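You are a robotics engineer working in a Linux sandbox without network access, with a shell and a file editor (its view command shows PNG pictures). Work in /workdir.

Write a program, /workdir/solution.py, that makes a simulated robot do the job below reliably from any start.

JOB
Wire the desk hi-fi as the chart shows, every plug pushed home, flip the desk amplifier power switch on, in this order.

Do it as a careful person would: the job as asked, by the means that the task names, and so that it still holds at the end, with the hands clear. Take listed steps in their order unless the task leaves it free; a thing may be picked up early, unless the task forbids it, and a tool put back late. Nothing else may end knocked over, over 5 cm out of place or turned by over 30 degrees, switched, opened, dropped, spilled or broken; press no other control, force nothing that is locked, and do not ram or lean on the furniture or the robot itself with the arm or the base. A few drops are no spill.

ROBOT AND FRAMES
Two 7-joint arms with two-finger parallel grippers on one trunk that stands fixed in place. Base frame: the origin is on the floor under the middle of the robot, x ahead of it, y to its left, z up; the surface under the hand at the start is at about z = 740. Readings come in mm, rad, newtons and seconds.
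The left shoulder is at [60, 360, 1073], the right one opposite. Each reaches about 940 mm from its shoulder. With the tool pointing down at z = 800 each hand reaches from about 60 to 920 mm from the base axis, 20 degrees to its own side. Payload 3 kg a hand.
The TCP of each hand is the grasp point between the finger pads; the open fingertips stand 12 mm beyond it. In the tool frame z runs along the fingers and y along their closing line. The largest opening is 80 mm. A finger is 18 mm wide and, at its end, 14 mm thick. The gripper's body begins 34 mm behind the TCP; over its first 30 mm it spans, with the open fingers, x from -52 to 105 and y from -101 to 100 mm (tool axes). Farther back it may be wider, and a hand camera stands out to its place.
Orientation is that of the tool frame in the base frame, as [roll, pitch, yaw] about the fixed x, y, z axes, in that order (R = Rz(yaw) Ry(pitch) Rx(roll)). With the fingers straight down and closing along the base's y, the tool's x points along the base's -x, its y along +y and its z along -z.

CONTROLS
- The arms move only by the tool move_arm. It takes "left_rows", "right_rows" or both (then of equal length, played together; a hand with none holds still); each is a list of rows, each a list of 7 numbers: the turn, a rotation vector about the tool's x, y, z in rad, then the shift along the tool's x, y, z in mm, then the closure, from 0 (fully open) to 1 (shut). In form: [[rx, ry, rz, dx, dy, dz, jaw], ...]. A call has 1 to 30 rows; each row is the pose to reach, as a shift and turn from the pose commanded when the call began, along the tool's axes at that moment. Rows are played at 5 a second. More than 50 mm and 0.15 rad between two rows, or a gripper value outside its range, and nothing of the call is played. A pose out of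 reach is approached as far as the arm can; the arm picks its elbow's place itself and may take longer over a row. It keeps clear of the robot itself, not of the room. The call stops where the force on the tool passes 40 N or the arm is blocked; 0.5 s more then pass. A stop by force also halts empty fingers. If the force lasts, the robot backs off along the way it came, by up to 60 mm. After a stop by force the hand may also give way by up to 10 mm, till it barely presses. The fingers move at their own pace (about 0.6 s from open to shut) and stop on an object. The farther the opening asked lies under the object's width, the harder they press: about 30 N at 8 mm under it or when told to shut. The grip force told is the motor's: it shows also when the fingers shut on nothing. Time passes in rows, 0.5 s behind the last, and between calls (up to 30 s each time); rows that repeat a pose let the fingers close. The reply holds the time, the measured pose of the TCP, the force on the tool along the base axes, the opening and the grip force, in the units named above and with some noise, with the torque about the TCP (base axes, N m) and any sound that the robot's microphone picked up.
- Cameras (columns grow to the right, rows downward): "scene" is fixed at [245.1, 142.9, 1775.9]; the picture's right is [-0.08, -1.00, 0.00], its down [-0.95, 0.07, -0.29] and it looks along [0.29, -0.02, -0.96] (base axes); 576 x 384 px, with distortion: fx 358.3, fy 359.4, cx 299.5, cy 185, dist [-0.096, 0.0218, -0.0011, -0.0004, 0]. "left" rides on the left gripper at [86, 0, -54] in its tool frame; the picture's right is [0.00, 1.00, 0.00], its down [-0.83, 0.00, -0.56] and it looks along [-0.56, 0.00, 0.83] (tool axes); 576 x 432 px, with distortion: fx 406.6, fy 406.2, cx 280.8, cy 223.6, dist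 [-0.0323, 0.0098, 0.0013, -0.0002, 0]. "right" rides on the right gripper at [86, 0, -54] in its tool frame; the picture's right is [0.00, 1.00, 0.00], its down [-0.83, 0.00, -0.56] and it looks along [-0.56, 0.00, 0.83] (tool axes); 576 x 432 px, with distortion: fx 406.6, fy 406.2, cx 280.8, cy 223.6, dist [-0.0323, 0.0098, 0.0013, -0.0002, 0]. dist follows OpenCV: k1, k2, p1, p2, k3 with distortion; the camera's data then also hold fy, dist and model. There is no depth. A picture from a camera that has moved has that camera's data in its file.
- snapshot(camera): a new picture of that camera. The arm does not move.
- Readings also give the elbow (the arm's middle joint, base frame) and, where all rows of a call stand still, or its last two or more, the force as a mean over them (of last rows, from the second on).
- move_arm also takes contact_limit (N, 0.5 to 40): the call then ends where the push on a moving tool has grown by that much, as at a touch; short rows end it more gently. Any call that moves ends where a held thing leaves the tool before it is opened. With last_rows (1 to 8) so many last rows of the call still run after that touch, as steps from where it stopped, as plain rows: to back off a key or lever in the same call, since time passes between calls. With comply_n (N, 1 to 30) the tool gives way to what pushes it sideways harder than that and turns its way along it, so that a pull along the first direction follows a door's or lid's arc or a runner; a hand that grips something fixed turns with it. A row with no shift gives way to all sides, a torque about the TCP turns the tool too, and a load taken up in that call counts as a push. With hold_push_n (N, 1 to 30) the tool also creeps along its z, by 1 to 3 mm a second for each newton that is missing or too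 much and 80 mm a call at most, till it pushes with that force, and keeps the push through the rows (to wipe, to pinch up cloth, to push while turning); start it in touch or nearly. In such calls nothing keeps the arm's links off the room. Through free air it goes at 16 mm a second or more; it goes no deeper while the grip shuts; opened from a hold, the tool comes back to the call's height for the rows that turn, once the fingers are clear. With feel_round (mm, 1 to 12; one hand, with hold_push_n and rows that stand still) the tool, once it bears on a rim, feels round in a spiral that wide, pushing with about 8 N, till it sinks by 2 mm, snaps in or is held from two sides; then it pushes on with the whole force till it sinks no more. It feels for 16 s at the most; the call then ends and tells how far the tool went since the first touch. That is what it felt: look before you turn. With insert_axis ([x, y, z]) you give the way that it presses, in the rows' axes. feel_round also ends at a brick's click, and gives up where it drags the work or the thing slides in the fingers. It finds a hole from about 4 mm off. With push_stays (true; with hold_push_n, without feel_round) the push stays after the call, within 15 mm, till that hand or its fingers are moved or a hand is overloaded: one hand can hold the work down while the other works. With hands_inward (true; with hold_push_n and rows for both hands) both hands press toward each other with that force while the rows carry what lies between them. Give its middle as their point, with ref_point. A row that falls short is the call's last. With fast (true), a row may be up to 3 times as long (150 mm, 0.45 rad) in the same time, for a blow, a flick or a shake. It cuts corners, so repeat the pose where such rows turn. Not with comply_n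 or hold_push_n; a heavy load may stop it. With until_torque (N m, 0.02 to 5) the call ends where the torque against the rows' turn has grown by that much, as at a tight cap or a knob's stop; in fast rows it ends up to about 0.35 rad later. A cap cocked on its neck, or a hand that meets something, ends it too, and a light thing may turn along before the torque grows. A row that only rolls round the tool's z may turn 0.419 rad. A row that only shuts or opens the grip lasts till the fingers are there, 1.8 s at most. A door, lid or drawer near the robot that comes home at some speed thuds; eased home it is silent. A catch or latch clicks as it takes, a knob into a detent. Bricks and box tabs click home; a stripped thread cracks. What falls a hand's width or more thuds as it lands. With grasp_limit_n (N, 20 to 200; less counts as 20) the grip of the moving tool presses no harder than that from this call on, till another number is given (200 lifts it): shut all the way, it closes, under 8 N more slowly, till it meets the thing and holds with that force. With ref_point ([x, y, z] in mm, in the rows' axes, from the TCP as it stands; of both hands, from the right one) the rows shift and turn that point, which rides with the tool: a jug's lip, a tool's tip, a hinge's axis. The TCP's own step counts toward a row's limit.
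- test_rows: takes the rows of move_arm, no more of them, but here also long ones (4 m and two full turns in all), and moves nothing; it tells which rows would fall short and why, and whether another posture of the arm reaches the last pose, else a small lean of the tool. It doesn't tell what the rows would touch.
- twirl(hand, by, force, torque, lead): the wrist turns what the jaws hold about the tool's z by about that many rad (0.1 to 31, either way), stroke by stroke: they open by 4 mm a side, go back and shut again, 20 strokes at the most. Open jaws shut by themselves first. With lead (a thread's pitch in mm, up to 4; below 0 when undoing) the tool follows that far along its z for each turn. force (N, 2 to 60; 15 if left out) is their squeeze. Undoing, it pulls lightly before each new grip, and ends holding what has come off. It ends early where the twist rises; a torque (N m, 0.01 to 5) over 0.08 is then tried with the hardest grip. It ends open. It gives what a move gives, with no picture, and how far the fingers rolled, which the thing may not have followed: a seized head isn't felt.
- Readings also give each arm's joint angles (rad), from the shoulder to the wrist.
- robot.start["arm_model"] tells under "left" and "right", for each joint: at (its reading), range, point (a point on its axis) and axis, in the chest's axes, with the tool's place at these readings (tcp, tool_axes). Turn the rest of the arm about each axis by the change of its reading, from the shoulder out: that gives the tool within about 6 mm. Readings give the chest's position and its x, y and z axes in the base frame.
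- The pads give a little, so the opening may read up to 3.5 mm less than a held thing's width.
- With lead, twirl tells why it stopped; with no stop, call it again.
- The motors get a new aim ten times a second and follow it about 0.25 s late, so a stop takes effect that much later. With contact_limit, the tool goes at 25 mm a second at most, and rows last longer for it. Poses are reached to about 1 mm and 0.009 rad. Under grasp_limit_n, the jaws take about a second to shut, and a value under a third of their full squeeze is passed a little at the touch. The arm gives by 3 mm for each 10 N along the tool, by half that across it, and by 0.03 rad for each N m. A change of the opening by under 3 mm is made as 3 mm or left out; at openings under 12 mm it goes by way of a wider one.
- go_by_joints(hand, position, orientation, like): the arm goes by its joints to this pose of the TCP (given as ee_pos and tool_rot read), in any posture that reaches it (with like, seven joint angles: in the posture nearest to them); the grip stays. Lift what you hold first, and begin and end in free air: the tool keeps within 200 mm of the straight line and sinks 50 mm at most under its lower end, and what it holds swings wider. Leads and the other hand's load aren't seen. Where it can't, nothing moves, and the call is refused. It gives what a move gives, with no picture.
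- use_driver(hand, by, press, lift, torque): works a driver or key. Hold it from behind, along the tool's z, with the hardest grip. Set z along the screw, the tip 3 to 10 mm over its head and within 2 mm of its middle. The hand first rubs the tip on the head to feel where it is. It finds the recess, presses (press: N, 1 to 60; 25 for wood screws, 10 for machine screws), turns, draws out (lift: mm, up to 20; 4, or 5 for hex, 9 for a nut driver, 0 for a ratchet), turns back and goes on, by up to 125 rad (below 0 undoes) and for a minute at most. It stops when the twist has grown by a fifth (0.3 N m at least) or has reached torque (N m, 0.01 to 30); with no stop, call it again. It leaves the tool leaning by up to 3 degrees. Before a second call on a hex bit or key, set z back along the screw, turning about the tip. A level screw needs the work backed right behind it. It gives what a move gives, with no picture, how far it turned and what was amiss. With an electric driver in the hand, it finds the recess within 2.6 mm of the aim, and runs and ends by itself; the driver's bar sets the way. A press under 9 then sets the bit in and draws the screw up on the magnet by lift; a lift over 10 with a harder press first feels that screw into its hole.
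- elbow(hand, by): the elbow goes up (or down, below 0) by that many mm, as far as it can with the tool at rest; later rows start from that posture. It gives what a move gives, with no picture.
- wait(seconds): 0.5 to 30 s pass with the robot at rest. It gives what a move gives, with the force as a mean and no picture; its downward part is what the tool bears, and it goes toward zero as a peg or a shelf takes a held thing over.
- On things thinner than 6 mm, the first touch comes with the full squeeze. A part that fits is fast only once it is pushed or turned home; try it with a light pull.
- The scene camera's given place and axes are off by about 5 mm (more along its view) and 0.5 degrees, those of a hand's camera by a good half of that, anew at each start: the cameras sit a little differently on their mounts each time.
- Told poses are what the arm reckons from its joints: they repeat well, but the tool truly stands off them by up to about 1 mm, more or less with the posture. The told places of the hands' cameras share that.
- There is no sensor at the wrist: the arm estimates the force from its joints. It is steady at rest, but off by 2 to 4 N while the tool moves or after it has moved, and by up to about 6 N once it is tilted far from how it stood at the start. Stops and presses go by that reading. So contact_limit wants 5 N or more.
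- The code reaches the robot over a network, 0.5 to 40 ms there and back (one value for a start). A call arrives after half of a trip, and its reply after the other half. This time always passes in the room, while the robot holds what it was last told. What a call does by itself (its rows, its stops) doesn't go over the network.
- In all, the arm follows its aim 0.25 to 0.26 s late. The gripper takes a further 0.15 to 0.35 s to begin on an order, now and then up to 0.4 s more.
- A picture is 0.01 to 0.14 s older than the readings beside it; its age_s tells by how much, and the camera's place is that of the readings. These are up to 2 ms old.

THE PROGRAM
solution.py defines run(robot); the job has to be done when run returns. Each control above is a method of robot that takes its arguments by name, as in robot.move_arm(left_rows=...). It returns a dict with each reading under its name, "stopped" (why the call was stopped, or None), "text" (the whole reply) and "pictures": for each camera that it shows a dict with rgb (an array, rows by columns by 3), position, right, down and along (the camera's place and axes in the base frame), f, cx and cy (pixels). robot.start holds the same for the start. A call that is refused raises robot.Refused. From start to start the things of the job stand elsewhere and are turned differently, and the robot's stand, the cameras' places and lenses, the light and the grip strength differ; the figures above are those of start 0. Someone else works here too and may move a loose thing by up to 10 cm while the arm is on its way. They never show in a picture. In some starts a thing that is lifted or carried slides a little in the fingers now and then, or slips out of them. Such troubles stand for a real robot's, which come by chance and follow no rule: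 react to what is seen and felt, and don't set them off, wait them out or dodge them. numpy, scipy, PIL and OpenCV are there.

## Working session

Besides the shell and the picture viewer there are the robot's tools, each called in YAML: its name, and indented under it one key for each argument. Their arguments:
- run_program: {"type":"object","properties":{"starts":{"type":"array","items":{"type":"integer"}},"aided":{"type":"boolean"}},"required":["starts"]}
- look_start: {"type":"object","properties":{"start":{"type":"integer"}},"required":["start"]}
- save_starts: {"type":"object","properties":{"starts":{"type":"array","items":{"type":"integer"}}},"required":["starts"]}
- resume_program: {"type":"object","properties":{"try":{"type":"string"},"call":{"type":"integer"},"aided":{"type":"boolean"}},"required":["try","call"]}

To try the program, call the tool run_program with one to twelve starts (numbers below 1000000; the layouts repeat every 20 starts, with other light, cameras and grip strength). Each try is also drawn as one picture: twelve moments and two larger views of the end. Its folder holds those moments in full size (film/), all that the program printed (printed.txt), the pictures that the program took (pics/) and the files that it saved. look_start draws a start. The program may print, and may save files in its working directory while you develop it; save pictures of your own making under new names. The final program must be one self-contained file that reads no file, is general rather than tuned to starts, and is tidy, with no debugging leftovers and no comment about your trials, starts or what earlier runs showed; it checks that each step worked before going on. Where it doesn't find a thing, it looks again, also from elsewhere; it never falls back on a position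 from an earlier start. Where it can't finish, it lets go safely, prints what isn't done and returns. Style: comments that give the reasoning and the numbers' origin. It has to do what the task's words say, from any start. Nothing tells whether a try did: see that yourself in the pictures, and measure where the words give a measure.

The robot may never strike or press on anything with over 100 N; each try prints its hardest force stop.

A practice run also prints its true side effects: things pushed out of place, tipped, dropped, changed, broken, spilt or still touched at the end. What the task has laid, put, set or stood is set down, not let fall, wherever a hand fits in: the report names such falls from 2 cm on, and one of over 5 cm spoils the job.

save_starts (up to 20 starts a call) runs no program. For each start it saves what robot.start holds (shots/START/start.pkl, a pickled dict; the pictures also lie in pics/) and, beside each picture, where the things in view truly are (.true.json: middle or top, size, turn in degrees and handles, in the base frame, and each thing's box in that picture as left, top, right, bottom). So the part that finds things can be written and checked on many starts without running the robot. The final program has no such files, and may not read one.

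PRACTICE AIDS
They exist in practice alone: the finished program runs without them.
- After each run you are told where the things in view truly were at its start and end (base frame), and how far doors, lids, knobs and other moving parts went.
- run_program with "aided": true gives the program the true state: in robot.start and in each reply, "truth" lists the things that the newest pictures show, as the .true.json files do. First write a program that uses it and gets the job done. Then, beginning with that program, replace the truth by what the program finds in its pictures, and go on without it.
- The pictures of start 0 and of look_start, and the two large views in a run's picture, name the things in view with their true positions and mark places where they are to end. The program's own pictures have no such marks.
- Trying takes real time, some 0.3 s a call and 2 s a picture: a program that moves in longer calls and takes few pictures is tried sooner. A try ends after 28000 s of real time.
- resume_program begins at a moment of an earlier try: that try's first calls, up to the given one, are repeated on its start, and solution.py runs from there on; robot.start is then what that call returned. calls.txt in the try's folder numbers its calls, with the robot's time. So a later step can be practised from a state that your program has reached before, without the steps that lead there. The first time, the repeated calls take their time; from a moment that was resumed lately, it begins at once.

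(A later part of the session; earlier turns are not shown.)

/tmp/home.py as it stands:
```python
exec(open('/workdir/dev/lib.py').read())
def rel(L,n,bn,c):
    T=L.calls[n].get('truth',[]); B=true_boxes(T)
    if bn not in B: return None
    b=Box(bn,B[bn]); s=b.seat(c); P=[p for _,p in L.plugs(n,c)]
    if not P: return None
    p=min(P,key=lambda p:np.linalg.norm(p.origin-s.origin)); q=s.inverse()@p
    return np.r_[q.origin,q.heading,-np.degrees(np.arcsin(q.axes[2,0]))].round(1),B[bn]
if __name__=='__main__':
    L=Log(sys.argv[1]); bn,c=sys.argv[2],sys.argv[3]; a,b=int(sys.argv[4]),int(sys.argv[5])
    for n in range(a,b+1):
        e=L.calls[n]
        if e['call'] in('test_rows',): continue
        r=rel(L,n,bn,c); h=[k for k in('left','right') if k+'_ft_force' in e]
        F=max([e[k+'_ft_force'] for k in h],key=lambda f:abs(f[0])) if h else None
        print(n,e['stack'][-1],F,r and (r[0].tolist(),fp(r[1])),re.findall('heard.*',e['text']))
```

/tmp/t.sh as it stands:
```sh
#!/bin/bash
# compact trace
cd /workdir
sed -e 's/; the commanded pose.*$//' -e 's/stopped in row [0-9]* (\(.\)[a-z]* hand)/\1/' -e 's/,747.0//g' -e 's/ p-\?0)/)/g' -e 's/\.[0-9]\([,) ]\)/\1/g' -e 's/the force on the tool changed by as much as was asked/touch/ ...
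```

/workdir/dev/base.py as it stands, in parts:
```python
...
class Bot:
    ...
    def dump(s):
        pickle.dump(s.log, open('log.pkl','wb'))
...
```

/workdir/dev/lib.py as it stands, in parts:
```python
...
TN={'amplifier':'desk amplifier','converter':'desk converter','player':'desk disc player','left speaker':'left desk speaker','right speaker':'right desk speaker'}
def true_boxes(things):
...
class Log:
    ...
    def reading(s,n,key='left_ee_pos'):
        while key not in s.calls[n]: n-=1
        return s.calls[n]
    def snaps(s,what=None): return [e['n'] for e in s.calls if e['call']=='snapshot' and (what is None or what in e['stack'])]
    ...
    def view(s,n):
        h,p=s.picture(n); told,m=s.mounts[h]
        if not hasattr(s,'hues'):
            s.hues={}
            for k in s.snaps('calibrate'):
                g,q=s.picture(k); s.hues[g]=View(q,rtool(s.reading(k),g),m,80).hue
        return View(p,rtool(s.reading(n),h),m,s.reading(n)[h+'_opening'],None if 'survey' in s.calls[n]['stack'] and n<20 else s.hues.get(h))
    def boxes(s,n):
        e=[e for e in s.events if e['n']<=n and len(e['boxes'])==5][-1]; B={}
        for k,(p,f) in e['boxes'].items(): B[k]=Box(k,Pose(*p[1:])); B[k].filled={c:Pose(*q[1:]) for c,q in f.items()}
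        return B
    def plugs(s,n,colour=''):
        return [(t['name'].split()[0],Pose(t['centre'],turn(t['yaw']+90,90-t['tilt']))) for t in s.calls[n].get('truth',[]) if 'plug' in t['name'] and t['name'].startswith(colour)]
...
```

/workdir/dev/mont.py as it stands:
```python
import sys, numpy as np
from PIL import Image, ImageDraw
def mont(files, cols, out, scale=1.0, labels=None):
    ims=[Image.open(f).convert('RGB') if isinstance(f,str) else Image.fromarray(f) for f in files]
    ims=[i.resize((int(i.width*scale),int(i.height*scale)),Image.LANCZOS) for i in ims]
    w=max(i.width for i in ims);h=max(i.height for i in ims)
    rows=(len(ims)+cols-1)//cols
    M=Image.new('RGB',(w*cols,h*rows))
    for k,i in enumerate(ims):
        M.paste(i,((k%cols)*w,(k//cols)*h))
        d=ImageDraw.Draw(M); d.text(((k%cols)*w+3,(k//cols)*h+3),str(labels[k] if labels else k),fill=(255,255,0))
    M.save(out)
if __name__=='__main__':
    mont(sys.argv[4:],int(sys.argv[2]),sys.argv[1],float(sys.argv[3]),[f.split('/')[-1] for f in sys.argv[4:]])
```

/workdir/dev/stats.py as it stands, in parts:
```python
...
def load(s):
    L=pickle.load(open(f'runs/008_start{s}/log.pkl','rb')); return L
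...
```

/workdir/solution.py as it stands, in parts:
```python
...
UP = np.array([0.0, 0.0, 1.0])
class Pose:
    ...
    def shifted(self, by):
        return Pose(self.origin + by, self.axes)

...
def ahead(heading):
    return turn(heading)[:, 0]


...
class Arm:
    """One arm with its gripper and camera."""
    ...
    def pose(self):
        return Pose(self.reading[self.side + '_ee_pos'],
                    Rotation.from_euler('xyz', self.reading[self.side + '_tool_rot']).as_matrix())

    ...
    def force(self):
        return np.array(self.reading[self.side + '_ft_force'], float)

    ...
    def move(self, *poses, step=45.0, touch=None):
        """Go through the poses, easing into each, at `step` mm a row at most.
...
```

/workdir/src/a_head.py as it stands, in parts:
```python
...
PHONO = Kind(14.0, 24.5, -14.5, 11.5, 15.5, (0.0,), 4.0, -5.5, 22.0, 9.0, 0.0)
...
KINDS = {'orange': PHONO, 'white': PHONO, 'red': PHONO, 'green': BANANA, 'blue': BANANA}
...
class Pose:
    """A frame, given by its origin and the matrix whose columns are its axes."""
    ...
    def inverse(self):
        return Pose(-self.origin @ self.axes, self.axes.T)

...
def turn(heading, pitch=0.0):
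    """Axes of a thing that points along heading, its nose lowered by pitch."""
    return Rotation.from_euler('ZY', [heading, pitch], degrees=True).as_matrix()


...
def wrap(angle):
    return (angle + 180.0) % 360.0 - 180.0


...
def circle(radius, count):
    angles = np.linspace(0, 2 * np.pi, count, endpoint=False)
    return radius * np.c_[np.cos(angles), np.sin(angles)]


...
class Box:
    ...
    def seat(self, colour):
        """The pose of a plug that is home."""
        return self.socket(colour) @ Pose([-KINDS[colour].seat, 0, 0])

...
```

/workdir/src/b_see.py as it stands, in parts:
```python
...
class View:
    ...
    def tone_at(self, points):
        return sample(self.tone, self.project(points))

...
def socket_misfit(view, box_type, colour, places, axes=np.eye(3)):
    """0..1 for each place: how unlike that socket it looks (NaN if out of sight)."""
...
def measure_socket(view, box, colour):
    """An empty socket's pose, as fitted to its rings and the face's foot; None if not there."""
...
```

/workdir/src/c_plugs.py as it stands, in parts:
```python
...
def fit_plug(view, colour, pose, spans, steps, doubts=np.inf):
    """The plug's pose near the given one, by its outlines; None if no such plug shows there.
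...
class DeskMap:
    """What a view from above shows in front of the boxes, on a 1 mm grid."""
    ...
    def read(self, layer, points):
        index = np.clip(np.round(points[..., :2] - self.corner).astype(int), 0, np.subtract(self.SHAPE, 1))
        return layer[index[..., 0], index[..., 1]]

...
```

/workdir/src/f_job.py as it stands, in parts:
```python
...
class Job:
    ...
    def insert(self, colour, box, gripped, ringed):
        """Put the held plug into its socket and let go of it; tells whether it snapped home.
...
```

```bash
cd /workdir; for r in runs/01[2-5]*; do echo -n "${r#runs/}: "; /tmp/t.sh ${r#runs/} | grep -E "CG (white|red|orange).*feel_in" | sed -E -e "s/^#([0-9]+) CG ([a-z])[a-z]+ P\([^)]*\) ([a-z])[a-z ]+ -> [^[]*\[[^[]*push (\[[^]]*\]) (.)[a-z]+ \| #[0-9]+ feel_in.*/\2\3\4\5/" | cut -c1-48 | tr '\n' ' '; echo; done; python3 - <<'E'
import cv2
ims=[cv2.imread(f'/workdir/shots/{s}/pics/000_{c}.png') for s,c in ((13,'scene'),(5,'left'),(9,'left'))]
import numpy as np
ims=[cv2.resize(i,None,fx=1.0,fy=1.0) for i in ims]
ims[0]=cv2.copyMakeBorder(ims[0],0,48,0,0,0); ims[1]=ims[1][::-1,::-1]; ims[2]=ims[2][::-1,::-1]
cv2.imwrite('/workdir/view/a.png',np.hstack(ims))
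E
```

```text
012_start0: #23 CG white P(588,157 h37) amplifier -> G(c6 P( wc[6 10 16 18 21 25 28 25 28 19]F #93 CG orange P(602,315 h21) converter -> G(c1 P op[10 13 16 16 16 10]T rc[-1 3 6 10 12 14 13 13 14 8]T #184 CG red P(541,4 h-46) amplifier -> G(c3 P(53 
012_start4: wa[7 12 14 13 13 11]T #51 CG white P(451,118 h73) converter -> G(c0 P( oc[-2 1 4 7 8 8 6]T op[9 14 13 12 8]T rc[9 12 16 19 22 19 21 14]T #190 CG red P(486,-107 h-51) amplifier -> G(c3 P 
013_start13: 
014_start1: rc[0 5 6 8 9 0]T ra[1 6 10 13 17 15 2]T #78 CG white P(401,203 h-28) amplifier -> G(c3 P wc[1 4 11 13 14 14 4]T oc[2 7 9 12 13 13 3]T op[1 3 7 9 10 10 11 1]T 
014_start11: op[0 7 9 11 14 15 15 2]T oc[2 7 9 13 16 14 14 2]T wc[1 5 9 13 17 16 15 3]T rc[0 4 9 12 14 15 13 13 13 9 3]F wa[1 5 9 12 17 19 16 5]T ra[-2 3 8 10 13 12 0]T 
014_start13: op[0 7 8 13 12 12 0]T wc[-1 6 9 12 14 17 16 0]T #200 CG orange P(659,147 h-50) converter -> G(c1 ra[1 3 9 11 11 14 2]T wa[1 6 9 13 13 14 2]T rc[1 6 9 12 12 12 0]T 
014_start15: 
014_start17: ra[0 5 8 11 10 0]T op[-2 4 7 7 1]T wc[0 5 9 12 11 2]T oc[2 6 10 12 12 12 2]T wa[0 5 8 9 8 2]T rc[-1 5 8 8 8 4]T 
014_start18: ra[0 6 9 12 12 14 1]T wa[1 5 10 14 17 19 17 19 1]T rc[0 5 9 11 13 12 10 11 1]T wc[-1 1 3 6 8 8 9 0]T op[1 5 9 11 13 12 0]T oc[-1 4 8 11 10 12 -1]T 
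014_start19: ra[1 4 10 12 16 15 0]T 
014_start3: wc[-1 5 8 11 14 13 3]T oc[0 6 8 10 10 0]T op[0 5 8 11 17 16 15 15 4]T ra[2 7 10 13 14 13 2]T rc[2 6 12 18 22 22 27 30 4]F wa[0 4 5 9 13 16 15 15 4]T 
014_start4: wa[0 7 10 13 16 14 2]T wc[0 6 8 9 8 3]T oc[0 5 7 9 9 1]T op[1 7 9 12 11 12 1]T rc[0 6 8 11 13 17 18 17 16 5]T ra[1 6 9 12 15 13 4]T 
014_start6: rc[-1 5 7 11 13 14 14 1]T ra[-1 5 8 11 16 15 15 2]T wa[0 6 9 12 15 12 4]T wc[0 6 10 13 17 20 17 4]T op[-1 5 8 8 9 2]T oc[2 7 10 13 11 1]T 
014_start7: rc[-1 3 6 9 11 12 9 2]T ra[0 5 8 11 14 13 15 2]T wa[-1 5 8 8 8 2]T #263 CG orange P(530,57 h-24) player -> G(c12 P( wc[1 7 12 16 17 16 17 2]T oc[-2 4 6 10 14 13 13 2]T 
014_start8: wc[1 4 8 12 14 14 14 2]T rc[0 5 8 10 10 0]T oc[-1 7 8 12 16 17 16 2]T wa[0 1 3 6 7 10 10 1]T ra[1 5 8 12 12 12 1]T 
015_start10: ra[5 12 14 13 14 1]T wa[0 4 8 8 9 3]T rc[1 6 8 11 12 11 2]T #136 CG white P(493,109 h73) converter -> G(c0 P oc[1 5 8 11 11 9 4]T op[0 6 10 14 17 20 18 2]T 
015_start12: ra[0 4 10 12 16 15 17 2]T rc[1 7 9 11 13 12 0]T wa[0 6 9 10 10 1]T wc[0 5 7 9 8 0]T oc[-1 6 7 10 14 10 0]T op[0 7 9 14 17 14 1]T 
015_start14: ra[14 20 16 4]T wa[-1 5 8 11 14 17 21 24 25 28 27 27 31 4]F rc[-2 3 9 12 13 13 1]T wc[-2 4 8 8 8 2]T oc[1 7 9 11 16 17 17 16 3]T op[1 6 9 14 20 24 31 1]F 
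015_start15: op[1 6 9 11 12 13 2]T #84 CG orange P(500,194 h-57) converter -> G(c0  wc[1 7 10 14 11 14 12 11 11 1]F rc[1 6 9 11 10 10 10 12 17 23 28 28 29 3]F #265 CG white P(542,55 h-40) amplifier -> G(c3 P ra[-2 3 9 13 13 12 1]T 
015_start16: ra[0 6 7 9 9 11 1]T wc[0 4 9 11 14 14 15 2]T oc[1 6 9 12 15 17 14 2]T op[0 6 6 10 9 9 1]T 
015_start18: ra[1 5 9 13 12 10 1]T wa[8 11 16 21 21 24 26 30 2]F rc[0 5 9 12 11 12 1]T oc[-1 4 9 11 13 13 1]T wc[-1 6 7 9 9 1]T op[1 7 9 13 12 12 3]T 
015_start19: ra[9 13 15 16 0]T op[0 4 8 12 15 14 15 2]T oc[-2 2 8 10 11 11 2]T wa[-2 5 7 11 14 14 14 1]T rc[0 5 9 14 13 13 14 2]T wc[1 6 10 14 19 19 18 2]T 
015_start2: ra[-1 6 7 8 9 0]T wa[0 7 8 13 16 16 15 1]T wc[-2 3 8 11 12 12 2]T oc[0 6 9 12 13 13 1]T op[-2 6 8 13 16 13 3]T #322 CG red P(652,121 h25) converter -> G(c3 P(6 
015_start5: rc[0 3 8 10 13 12 12 13 13 8 3]F ra[-1 5 7 9 9 9 3]T wa[1 7 8 11 14 18 15 3]T wc[-1 5 8 11 13 14 15 1]T oc[0 4 8 11 15 13 12 12 16 12 2]F op[-1 3 8 11 10 11 1]T 
015_start6: rc[1 6 8 11 12 14 15 2]T ra[6 12 17 23 21 26 25 3]T wa[1 6 8 12 15 13 1]T wc[0 6 11 14 17 17 17 4]T op[-1 5 8 9 8 2]T oc[-2 6 8 11 11 11 0]T 
015_start8: wc[1 4 8 13 15 13 1]T rc[-2 6 7 8 9 3]T op[1 5 8 11 15 13 0]T oc[-2 2 8 11 14 17 16 2]T ra[0 7 8 11 13 13 1]T wa[-2 3 8 9 9 1]T 
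015_start9: rc[-2 2 8 9 10 11 4]T op[-2 3 8 11 15 13 0]T ra[1 7 9 13 17 13 4]T wa[0 5 7 11 15 17 18 0]T wc[0 6 9 13 12 13 0]T oc[0 3 7 9 9 1]T 
```

View /workdir/view/a.png

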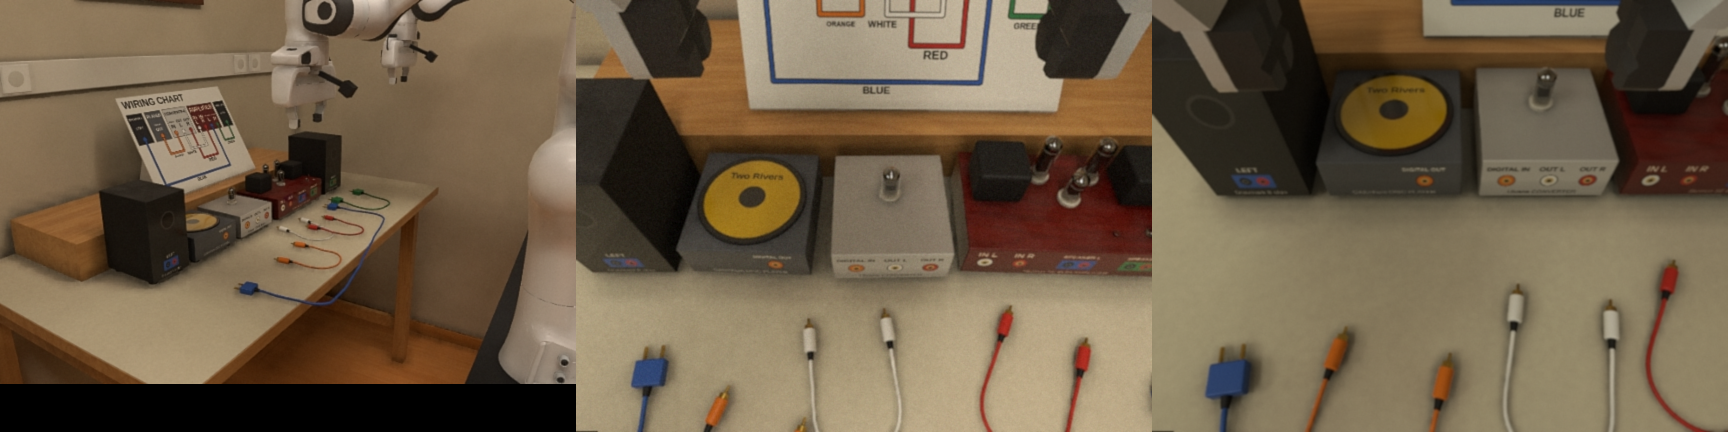

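```bash
cd /workdir; cat > /tmp/gap.py <<'E'
exec(open('/tmp/home.py').read().split("if __name__")[0])
for r in sorted(glob.glob('runs/01[45]*'),key=lambda r:int(r.split('start')[1])):
    L=Log(r[5:]); first={}; last={}
    for e in L.calls:
        T=e.get('truth',[])
        for k,p in true_boxes([t for t in T if 'switch' not in t['name']]).items(): first.setdefault(k,p); last[k]=p
    ed=[]
    for n in L.snaps('look_down')[:3]:
        d=DeskMap(L.view(n),L.boxes(n),np.zeros(3))
        if d.edge: ed.append(d.edge)
    riser=round((np.median(ed)-7)/50)*50+450
    print(r[5:],riser,' '.join(f"{k[0]}:{riser-150-first[k].origin[0]:.0f}/{first[k].heading:.0f}>{riser-150-last[k].origin[0]:.0f}/{last[k].heading:.0f}" for k in TN if k in first))
E
python3 /tmp/gap.py
python3 - <<'E'
exec(open('/tmp/home.py').read().split("if __name__")[0])
for r,bn,c,n in (('014_start11','converter','red',161),('014_start3','converter','red',295),('015_start14','amplifier','white',130),('015_start15','converter','orange',125),('015_start15','converter','white',175),('015_start15','converter','red',228),('015_start18','amplifier','white',128),('015_start5','converter','orange',232)):
    L=Log(r); o=[]
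    for m in range(n,len(L.calls)):
        x=rel(L,m,bn,c)
        if x and (not o or abs(o[-1][1][0]-x[0][0])>.9): o.append((m,x[0].tolist()))
    print(r,bn,c,o[:5])
E
```

```text
014_start1 750 a:13/-6>13/-6 c:10/-3>10/-3 p:1/-0>1/-0 l:17/4>17/4 r:16/4>16/4
015_start2 900 a:15/-1>15/-1 c:29/-1>27/1 p:1/-0>1/-0 l:19/5>19/5 r:30/-2>30/-2
014_start3 800 a:7/-1>7/-1 c:1/-0>1/1 p:15/2>13/3 l:13/1>13/1 r:21/-3>21/-3
014_start4 750 a:1/-0>1/-0 c:1/-0>1/-0 p:1/-0>1/-0 l:9/-0>9/-0 r:23/-0>23/-0
015_start5 800 a:14/-2>14/-2 c:17/1>0/-0 p:11/-2>11/-2 l:11/-0>11/-0 r:16/-5>16/-5
014_start6 850 a:8/1>8/1 c:1/-0>1/-0 p:2/1>2/1 l:18/-2>18/-2 r:8/-10>8/-10
015_start6 850 a:8/1>7/-0 c:1/-0>1/-0 p:2/1>2/1 l:18/-2>18/-2 r:8/-10>8/-10
014_start7 800 a:1/-0>1/-0 c:1/-0>0/-0 p:1/-0>0/-0 l:26/6>26/6 r:20/-6>20/-6
015_start8 850 a:25/-0>25/-0 c:1/-0>14/5 p:2/-1>145/-25 l:15/9>15/9 r:12/-1>12/-1
014_start8 850 a:25/-0>25/-0 c:1/-0>0/-0 p:2/-1>2/-1 l:15/9>15/9 r:12/-1>12/-1
015_start9 900 a:1/-0>1/-0 c:1/-0>1/-0 p:1/-0>1/-0 l:1/-0>1/-0 r:23/-5>23/-5
015_start10 800 a:13/-4>12/-4 c:1/-0>1/-0 p:1/-0>1/-0 l:4/3>4/3 r:1/-1>1/-1
014_start11 800 a:24/-0>24/-0 c:13/1>5/4 p:1/-0>1/-0 l:5/7>5/7 r:17/-5>17/-5
015_start12 900 a:1/-0>1/-0 c:1/-0>1/-0 p:1/-0>1/-0 l:5/5>5/5 r:15/-8>15/-8
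014_start13 950 a:2/1>2/1 c:1/-0>1/-1 p:1/-0>1/-0 l:1/-0>1/-0 r:2/-2>2/-2
015_start14 900 a:16/-4>15/-5 c:1/-0>0/-0 p:1/-0>0/-0 l:27/1>27/1 r:21/-10>21/-10
015_start15 800 a:21/-0>21/-0 c:29/-0>0/-0 p:1/-0>1/-0 l:1/-0>0/-0 r:8/-8>8/-8
014_start15 800 a:21/-0>21/-0 c:29/-0>29/-0 l:1/-0>1/-0 r:8/-8>8/-8
015_start16 800 a:4/1>4/1 c:1/-0>1/-0 p:10/1>10/1 l:13/15>13/15 r:19/5>19/5
014_start17 850 a:1/-0>1/-0 c:22/2>22/2 p:26/3>26/3 l:15/-2>15/-2 r:27/-1>27/-1
014_start18 900 a:15/-4>15/-4 c:4/-2>2/-0 p:1/-0>1/-0 l:1/-0>1/-0 r:1/-0>1/-0
015_start18 900 a:15/-4>15/-4 c:4/-2>3/-1 p:1/-0>1/-0 l:1/-0>1/-0 r:1/-0>1/-0
014_start11 converter red [(161, [-3.8, 1.5, -1.3, -3.0, -4.0])]
014_start3 converter red [(295, [-2.3, 0.6, -1.3, -1.0, -3.0])]
015_start14 amplifier white [(130, [-3.9, -1.8, -2.3, 2.0, -4.0]), (300, [-2.8, -0.0, -1.3, 0.6, -2.0]), (303, [-3.9, -0.8, -1.3, 1.0, -2.0]), (327, [-2.8, -0.0, -1.3, 0.6, -2.0]), (333, [-3.9, -0.8, -1.3, 1.0, -2.0])]
015_start15 converter orange [(125, [-1.7, -2.3, -0.3, 4.0, 1.0]), (197, [-2.7, -2.3, -0.3, 3.0, -0.0]), (198, [-1.0, -1.7, -0.3, 2.0, -0.0]), (200, [-2.5, -0.5, -0.3, 2.0, -1.0]), (201, [-1.5, -1.5, -0.3, 2.0, -1.0])]
015_start15 converter white [(175, [-2.4, -0.4, -0.3, 0.0, -1.0]), (197, [-3.4, -1.4, -0.3, 0.0, -1.0]), (198, [-2.4, -0.7, -0.3, -0.0, -1.0]), (200, [-3.5, 0.5, -0.3, -0.0, -1.0]), (208, [-2.5, -0.1, -1.3, -1.0, -1.0])]
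015_start15 converter red [(228, [-2.5, 1.0, -2.3, -2.0, -4.0]), (277, [-3.5, 1.0, -1.3, -2.0, -4.0])]
015_start18 amplifier white [(128, [-2.0, -1.2, -1.3, 3.0, -2.0])]
015_start5 converter orange [(359, [-4.5, -1.5, -1.3, 3.0, -2.0])]
numpy/_core/fromnumeric.py:3860: RuntimeWarning: Mean of empty slice.
  return _methods._mean(a, axis=axis, dtype=dtype,
numpy/_core/_methods.py:144: RuntimeWarning: invalid value encountered in scalar divide
  ret = ret.dtype.type(ret / rcount)
Traceback (most recent call last):
  File "/tmp/gap.py", line 11, in <module>
    riser=round((np.median(ed)-7)/50)*50+450
          ~~~~~^^^^^^^^^^^^^^^^^^^^^^
ValueError: cannot convert float NaN to integer
```

```bash
cd /workdir; sed -n '108,112p;240,244p' runs/015_start14/calls.txt | cut -c1-150; cat dev/m_sw.py | head -30; cat > dev/exp.py <<'E'
import sys,glob
src=''.join(open(f).read() for f in sorted(glob.glob('/workdir/src/[a-z]_*.py')))
pre='''
def bare_arm(robot,side):
    a=Arm.__new__(Arm); a.robot,a.side,a.reading=robot,side,robot.start; a.sign=1 if side=='left' else -1; a.asked=0; a.load=(); a.snapped=False; return a
def show(a,tag,colour,y):
    T=[t for t in a.reading.get('truth',[]) if t['name'].startswith(colour) and 'plug' in t['name']]
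    t=min(T,key=lambda t:abs(t['centre'][1]-y)) if T else None
    print(tag,a.pose.origin.round(1),a.force,a.reading[a.side+'_wrist_torque'],t and (t['centre'],t['yaw']+90,90-t['tilt']),re.findall('heard.*',a.reading['text']),(a.reading['stopped'] or '')[:60])
'''
open('/workdir/solution.py','w').write(src+pre+open(sys.argv[1]).read())
E
cat > /tmp/x1.py <<'E'
def run(robot):
    a=bare_arm(robot,'left'); c,y=('orange',310) if a.pose.origin[1]>200 else ('white',62)
    inward=ahead(a.pose.heading); show(a,'start',c,y)
    for dz in (1,1,1):
        a.move(a.pose.shifted(dz*UP)); show(a,'up',c,y)
    for k in range(9):
        a.move(a.pose.shifted(1.5*inward)); show(a,'in',c,y)
        if a.heard_snap or a.force[0]<-28: break
E
python3 dev/exp.py /tmp/x1.py
```

```text
108 183.2 s move_arm
109 184.1 s move_arm
110 185.0 s move_arm
111 186.2 s move_arm
112 187.7 s move_arm
240 375.3 s move_arm
241 376.2 s move_arm
242 377.1 s move_arm
243 378.3 s move_arm
244 379.8 s move_arm
def MAIN(job):
    job.step()
    amp=job.boxes['amplifier']
    # weak push first, so that press_home has work to do
    orig=Job.push
    def weak(self,seat,**o):
        if 'press_home' in _STACK: return orig(self,seat,**o)
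        arm=self.arm; inward=(arm.pose.axes.T@seat.axes[:,0]).tolist()
        arm.play(arm.rows(arm.pose,[arm.pose]*10),hold_push_n=5,insert_axis=inward,**o); return arm.heard_snap
    Job.push=weak
    for c,b in (('red','amplifier'),('green','right speaker')):
        job.attempt(job.connect,c,job.boxes[b],False) or job.attempt(job.get_clear)
        if c in job.boxes[b].filled: job.sticks_out(c,job.boxes[b])
    job.use(job.arms['right']); job.locate_socket('green',amp)
    job.flip_switch()
    job.arm.travel(job.boxes,tool_pose(amp.pose([-70,-60,110]),amp.pose.heading,0),80); job.arm.view()
```

resume_program:
  try: "015_start14"
  call: 110
  aided: true

```text
start 14: the program ran to its end; ended at 192 s after 8 calls; force stops 0; side effects: set white lead b is still touched; picture: runs/016_start14/film.png
truly, at the start (base frame, mm): orange digital lead middle [553.0, 367.0, 743.0]; orange phono plug middle [639.0, 408.0, 747.0], turned -96.0 degrees; orange phono plug middle [629.0, 309.0, 747.0], turned -96.0 degrees; white signal lead middle [576.0, 192.0, 743.0]; white phono plug middle [664.0, 225.0, 747.0], turned -98.0 degrees; white phono plug middle [652.0, 136.0, 747.0], turned -98.0 degrees; red signal lead middle [531.0, 11.0, 743.0]; red phono plug middle [613.0, 56.0, 747.0], turned -90.0 degrees; red phono plug middle [614.0, -34.0, 747.0], turned -90.0 degrees; blue speaker lead middle [461.0, 183.0, 696.0]; blue banana plug middle [579.0, 474.0, 747.0], turned -79.0 degrees; blue banana plug middle [611.0, -89.0, 747.0], turned -96.0 degrees; green speaker lead middle [545.0, -245.0, 743.0]; green banana plug middle [616.0, -154.0, 747.0], turned -69.0 degrees; green banana plug middle [659.0, -266.0, 747.0], turned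 -69.0 degrees; desk amplifier power switch middle [751.0, -130.0, 820.0], turned to -0.0 degrees (shut 0.0, open 36.0)
truly, at the end (base frame, mm): orange digital lead middle [553.0, 367.0, 743.0]; orange phono plug middle [639.0, 408.0, 747.0], turned -96.0 degrees; orange phono plug middle [629.0, 309.0, 747.0], turned -96.0 degrees; white signal lead middle [618.0, 101.0, 753.0]; white phono plug middle [649.0, 199.0, 747.0], turned -51.0 degrees; white phono plug middle [727.0, 62.0, 775.0], turned -93.0 degrees; red signal lead middle [619.0, 43.0, 757.0]; red phono plug middle [672.0, 100.0, 747.0], turned -82.0 degrees; red phono plug middle [724.0, 21.0, 776.0], turned -93.0 degrees; blue speaker lead middle [503.0, 212.0, 744.0]; blue banana plug middle [711.0, 497.0, 776.0], turned -90.0 degrees; blue banana plug middle [611.0, -89.0, 747.0], turned -97.0 degrees; green speaker lead middle [545.0, -245.0, 743.0]; green banana plug middle [616.0, -154.0, 747.0], turned -69.0 degrees; green banana plug middle [659.0, -266.0, 747.0], turned -69.0 degrees; desk amplifier power switch middle [752.0, -129.0, 820.0], turned to -0.0 degrees (shut 0.0, open 36.0)
truly, parts that move: desk amplifier power switch turns from 0 (shut) to 36 (open) degrees: -0 at the start, -0 to -0 on the way, -0 at the end
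start [715.6  62.8 782.6] [-4.1 -0.2 -3. ] [-0.03, 0.19, 0.0] ([726.0, 62.0, 774.0], -3.0, -5) [] 
up [715.6  62.8 782.6] [-4.1  0.9 -4.6] [-0.01, 0.15, -0.02] ([726.0, 62.0, 774.0], -3.0, -5) [] 
up [715.6  62.8 782.6] [-3.4  0.5 -6.3] [0.0, 0.15, -0.04] ([726.0, 62.0, 774.0], -3.0, -5) [] 
up [715.6  62.9 782.9] [-3.   0.4 -7.7] [0.0, 0.18, -0.04] ([726.0, 62.0, 774.0], -3.0, -5) [] 
in [715.6  62.9 783. ] [-5.6  0.7 -7.4] [0.01, 0.19, -0.04] ([726.0, 62.0, 774.0], -3.0, -5) [] 
in [715.6  62.8 783. ] [-11.4   1.7  -5.8] [0.01, 0.18, -0.01] ([726.0, 62.0, 774.0], -3.0, -4) [] 
in [715.7  62.8 783.1] [-13.9   2.1  -5.2] [0.01, 0.18, -0.01] ([726.0, 62.0, 774.0], -3.0, -4) [] 
in [715.8  62.8 783.1] [-16.5   2.6  -4.6] [0.01, 0.19, 0.0] ([726.0, 62.0, 774.0], -3.0, -4) [] 
in [716.8  62.7 783.1] [-19.    2.7  -4.1] [0.06, 0.26, 0.02] ([727.0, 62.0, 775.0], -3.0, -4) ['heard: snap']
```

resume_program:
  try: "015_start14"
  call: 242
  aided: true

```text
start 14: the program ran to its end; ended at 386 s after 10 calls; force stops 0; side effects: set orange lead a is still touched; picture: runs/017_start14/film.png
truly, at the start (base frame, mm): orange digital lead middle [553.0, 367.0, 743.0]; orange phono plug middle [639.0, 408.0, 747.0], turned -96.0 degrees; orange phono plug middle [629.0, 309.0, 747.0], turned -96.0 degrees; white signal lead middle [576.0, 192.0, 743.0]; white phono plug middle [664.0, 225.0, 747.0], turned -98.0 degrees; white phono plug middle [652.0, 136.0, 747.0], turned -98.0 degrees; red signal lead middle [531.0, 11.0, 743.0]; red phono plug middle [613.0, 56.0, 747.0], turned -90.0 degrees; red phono plug middle [614.0, -34.0, 747.0], turned -90.0 degrees; blue speaker lead middle [461.0, 183.0, 696.0]; blue banana plug middle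 [579.0, 474.0, 747.0], turned -79.0 degrees; blue banana plug middle [611.0, -89.0, 747.0], turned -96.0 degrees; green speaker lead middle [545.0, -245.0, 743.0]; green banana plug middle [616.0, -154.0, 747.0], turned -69.0 degrees; green banana plug middle [659.0, -266.0, 747.0], turned -69.0 degrees; desk amplifier power switch middle [751.0, -130.0, 820.0], turned to -0.0 degrees (shut 0.0, open 36.0)
truly, at the end (base frame, mm): white signal lead middle [650.0, 122.0, 763.0]; white phono plug middle [734.0, 176.0, 776.0], turned -90.0 degrees; white phono plug middle [725.0, 63.0, 775.0], turned -94.0 degrees; red signal lead middle [650.0, 79.0, 758.0]; red phono plug middle [733.0, 134.0, 776.0], turned -90.0 degrees; red phono plug middle [724.0, 21.0, 775.0], turned -94.0 degrees; blue speaker lead middle [504.0, 212.0, 743.0]; blue banana plug middle [711.0, 497.0, 776.0], turned -90.0 degrees; blue banana plug middle [611.0, -89.0, 747.0], turned -97.0 degrees; green speaker lead middle [545.0, -245.0, 743.0]; green banana plug middle [616.0, -154.0, 747.0], turned -69.0 degrees; green banana plug middle [659.0, -266.0, 747.0], turned -69.0 degrees; desk disc player middle [825.0, 347.0, 774.0], turned -90.0 degrees; desk converter middle [825.0, 180.0, 799.0], turned -90.0 degrees; left desk speaker middle [798.0, 498.0, 835.0], turned -89.0 degrees; wiring chart middle [1026.0, 164.0, 963.0], turned -91.0 degrees
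truly, parts that move: desk amplifier power switch turns from 0 (shut) to 36 (open) degrees: -0 at the start, -0 to -0 on the way, -0 at the end
start [726.1 311.9 779.7] [-2.5 -9.9 -0.6] [-0.09, 0.43, -0.18] ([730.0, 312.0, 772.0], -3.0, -10) [] 
up [726.1 311.9 779.7] [ -2.2 -10.   -0.9] [-0.09, 0.42, -0.18] ([730.0, 312.0, 772.0], -3.0, -10) [] 
up [725.8 312.2 779.7] [-2.1 -9.7 -2.4] [-0.07, 0.43, -0.17] ([730.0, 313.0, 772.0], -3.0, -10) [] 
up [725.4 312.6 779.7] [-2.4 -8.1 -3.7] [-0.05, 0.41, -0.14] ([729.0, 313.0, 772.0], -3.0, -10) [] 
in [725.4 312.6 779.7] [-7.3 -8.9 -2.9] [-0.06, 0.4, -0.12] ([729.0, 313.0, 772.0], -3.0, -10) [] 
in [725.4 312.6 779.8] [-10.7  -7.4  -1.9] [-0.05, 0.4, -0.12] ([729.0, 313.0, 772.0], -3.0, -9) [] 
in [726.8 312.4 779.7] [-14.4  -7.3  -2.1] [-0.09, 0.36, -0.11] ([730.0, 313.0, 772.0], -3.0, -10) [] 
in [726.8 312.4 779.7] [-16.6  -7.1  -2.6] [-0.1, 0.36, -0.11] ([730.0, 313.0, 772.0], -3.0, -10) [] 
in [726.8 312.4 779.8] [-22.6  -7.1  -1. ] [-0.09, 0.35, -0.11] ([730.0, 313.0, 772.0], -3.0, -10) [] 
in [726.8 312.4 779.8] [-25.6  -7.2  -0.5] [-0.1, 0.34, -0.11] ([730.0, 313.0, 772.0], -3.0, -9) [] 
in [726.9 312.4 779.8] [-31.4  -7.2   1.2] [-0.1, 0.34, -0.12] ([730.0, 313.0, 772.0], -3.0, -9) []
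```

```bash
cd /workdir; cat > /tmp/fe.py <<'E'
exec(open('/workdir/dev/lib.py').read())
from multiprocessing import Pool
def one(r):
    L=Log(r[5:]); out=[]
    evs=[e for e in L.events if e['event'] in('sticks_out','locate_socket')]
    for e in evs:
        c,bn=e['args'][:2]; n=e['n']
        if L.calls[n]['call']!='snapshot': continue
        B=L.boxes(n); box=B[bn]; v=L.view(n); seat=box.seat(c)
        P=[p for _,p in L.plugs(n,c) if p.origin[2]>768 and np.linalg.norm(p.origin-seat.origin)<30]
        filled=bool(P)
        feats=[]
        rng=np.random.default_rng(n)
        keep=socket_is_open
        s=None
        globals()['socket_is_open']=lambda *a:True
        s=measure_socket(v,box,c)
        globals()['socket_is_open']=keep
        if s:
            ring=lambda radius,y=0.0: v.tone_at(s(np.insert(circle(radius,8)+[y,0],0,0,1)))
            mis=float(socket_misfit(v,box.type,c,s.origin[None],s.axes)[0])
            if KINDS[c] is PHONO: a=np.median(ring(3.6)[:,2])-np.median(ring(.8)[:,2]); b=np.sort(ring(3.6)[:,2])[1]-np.median(ring(.8)[:,2])
            else: a=np.median(ring(4.8,-9.5)[:,0]); b=np.sort(ring(4.8,-9.5)[:,0])[1]
            feats=(round(mis,2),round(float(a),2),round(float(b),2))
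        f1=fit_plug(v,c,seat@Pose([-3,0,-.7]),(9,5,0,3,0),(.5,.5,1,3,1))
        off=Pose([*rng.uniform(-14,14,2),-.7],turn(rng.uniform(-6,6)))
        f2=fit_plug(v,c,seat@off,(20,18,0,8,0),(1.3,1,1,4,1))
        err=lambda f: None if f is None else (np.round(P[0].inverse()(f.origin)[:2],1).tolist()+[round(wrap(f.heading-P[0].heading))] if P else np.round(seat.inverse()(f.origin)[:2],1).tolist())
        out.append((r[5:],n,c,bn,filled,feats,err(f1),err(f2)))
    return out
R=sorted(glob.glob('runs/01[45]*'))
A=[x for o in Pool(2).map(one,R) for x in o]
pickle.dump(A,open('/tmp/fe.pkl','wb'))
E
time timeout 590 python3 /tmp/fe.py; cat > /tmp/fe2.py <<'E'
import pickle,numpy as np
A=pickle.load(open('/tmp/fe.pkl','rb'))
for c in ('orange','white','red','blue','green'):
    for filled in (False,True):
        X=[x for x in A if x[2]==c and x[4]==filled]; F=np.array([x[5] for x in X if x[5]])
        s=f'{c} {"filled" if filled else "empty"} n={len(X)} socket={len(F)} '
        if len(F): s+=' '.join(str(np.percentile(F[:,i],[0,5,50,95,100]).round(2)) for i in range(3))
        for k in (6,7):
            E=[x[k] for x in X if x[k]]
            s+=f' | fit {len(E)}'+(f' bad {sum(abs(e[0])>4 or abs(e[1])>2.5 for e in E)}' if filled else '')
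        print(s)
E=np.array([x[6] for x in A if x[4] and x[6]]); print(E.mean(0),E.std(0))
E
python3 /tmp/fe2.py
```

```text
orange empty n=43 socket=43 [0.08 0.09 0.15 0.37 0.47] [0.9  0.91 1.   1.09 1.61] [0.88 0.89 0.98 1.08 1.6 ] | fit 0 | fit 0
orange filled n=92 socket=79 [0.43 0.51 0.58 0.77 0.83] [-0.27 -0.24  0.    0.37  0.57] [-0.6  -0.54 -0.14  0.01  0.06] | fit 90 bad 13 | fit 91 bad 12
white empty n=43 socket=43 [0.02 0.04 0.1  0.28 0.3 ] [0.74 0.95 1.06 1.2  1.2 ] [0.7  0.91 1.04 1.17 1.18] | fit 4 | fit 7
white filled n=80 socket=80 [0.23 0.26 0.36 0.5  0.52] [-0.34 -0.27 -0.1   0.15  0.21] [-0.97 -0.89 -0.47  0.03  0.12] | fit 80 bad 2 | fit 80 bad 2
red empty n=44 socket=44 [0.08 0.09 0.15 0.33 0.37] [0.74 0.89 1.09 1.2  1.25] [0.68 0.87 1.08 1.18 1.22] | fit 1 | fit 4
red filled n=80 socket=63 [0.42 0.46 0.58 0.68 0.73] [-0.46 -0.27 -0.01  0.16  0.6 ] [-0.74 -0.62 -0.11  0.06  0.24] | fit 80 bad 4 | fit 80 bad 3
blue empty n=49 socket=49 [0.11 0.13 0.27 0.4  0.59] [0.96 0.98 1.09 1.17 1.49] [0.86 0.94 1.05 1.14 1.31] | fit 13 | fit 15
blue filled n=78 socket=37 [0.53 0.53 0.6  0.63 0.68] [-0.71 -0.67 -0.55 -0.37 -0.26] [-0.76 -0.74 -0.65 -0.51 -0.42] | fit 78 bad 0 | fit 78 bad 1
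green empty n=51 socket=51 [0.15 0.17 0.29 0.46 0.51] [0.96 0.98 1.08 1.27 1.51] [0.74 0.84 1.04 1.1  1.24] | fit 2 | fit 4
green filled n=79 socket=12 [0.58 0.59 0.63 0.67 0.67] [-0.95 -0.93 -0.75 -0.65 -0.62] [-1.02 -1.01 -0.94 -0.89 -0.87] | fit 79 bad 0 | fit 68 bad 0
[-0.81572482  0.0019656   0.11793612] [1.78666873 0.56328806 0.54375857]
real	1m4.456s
user	1m45.085s
sys	0m14.478s
```

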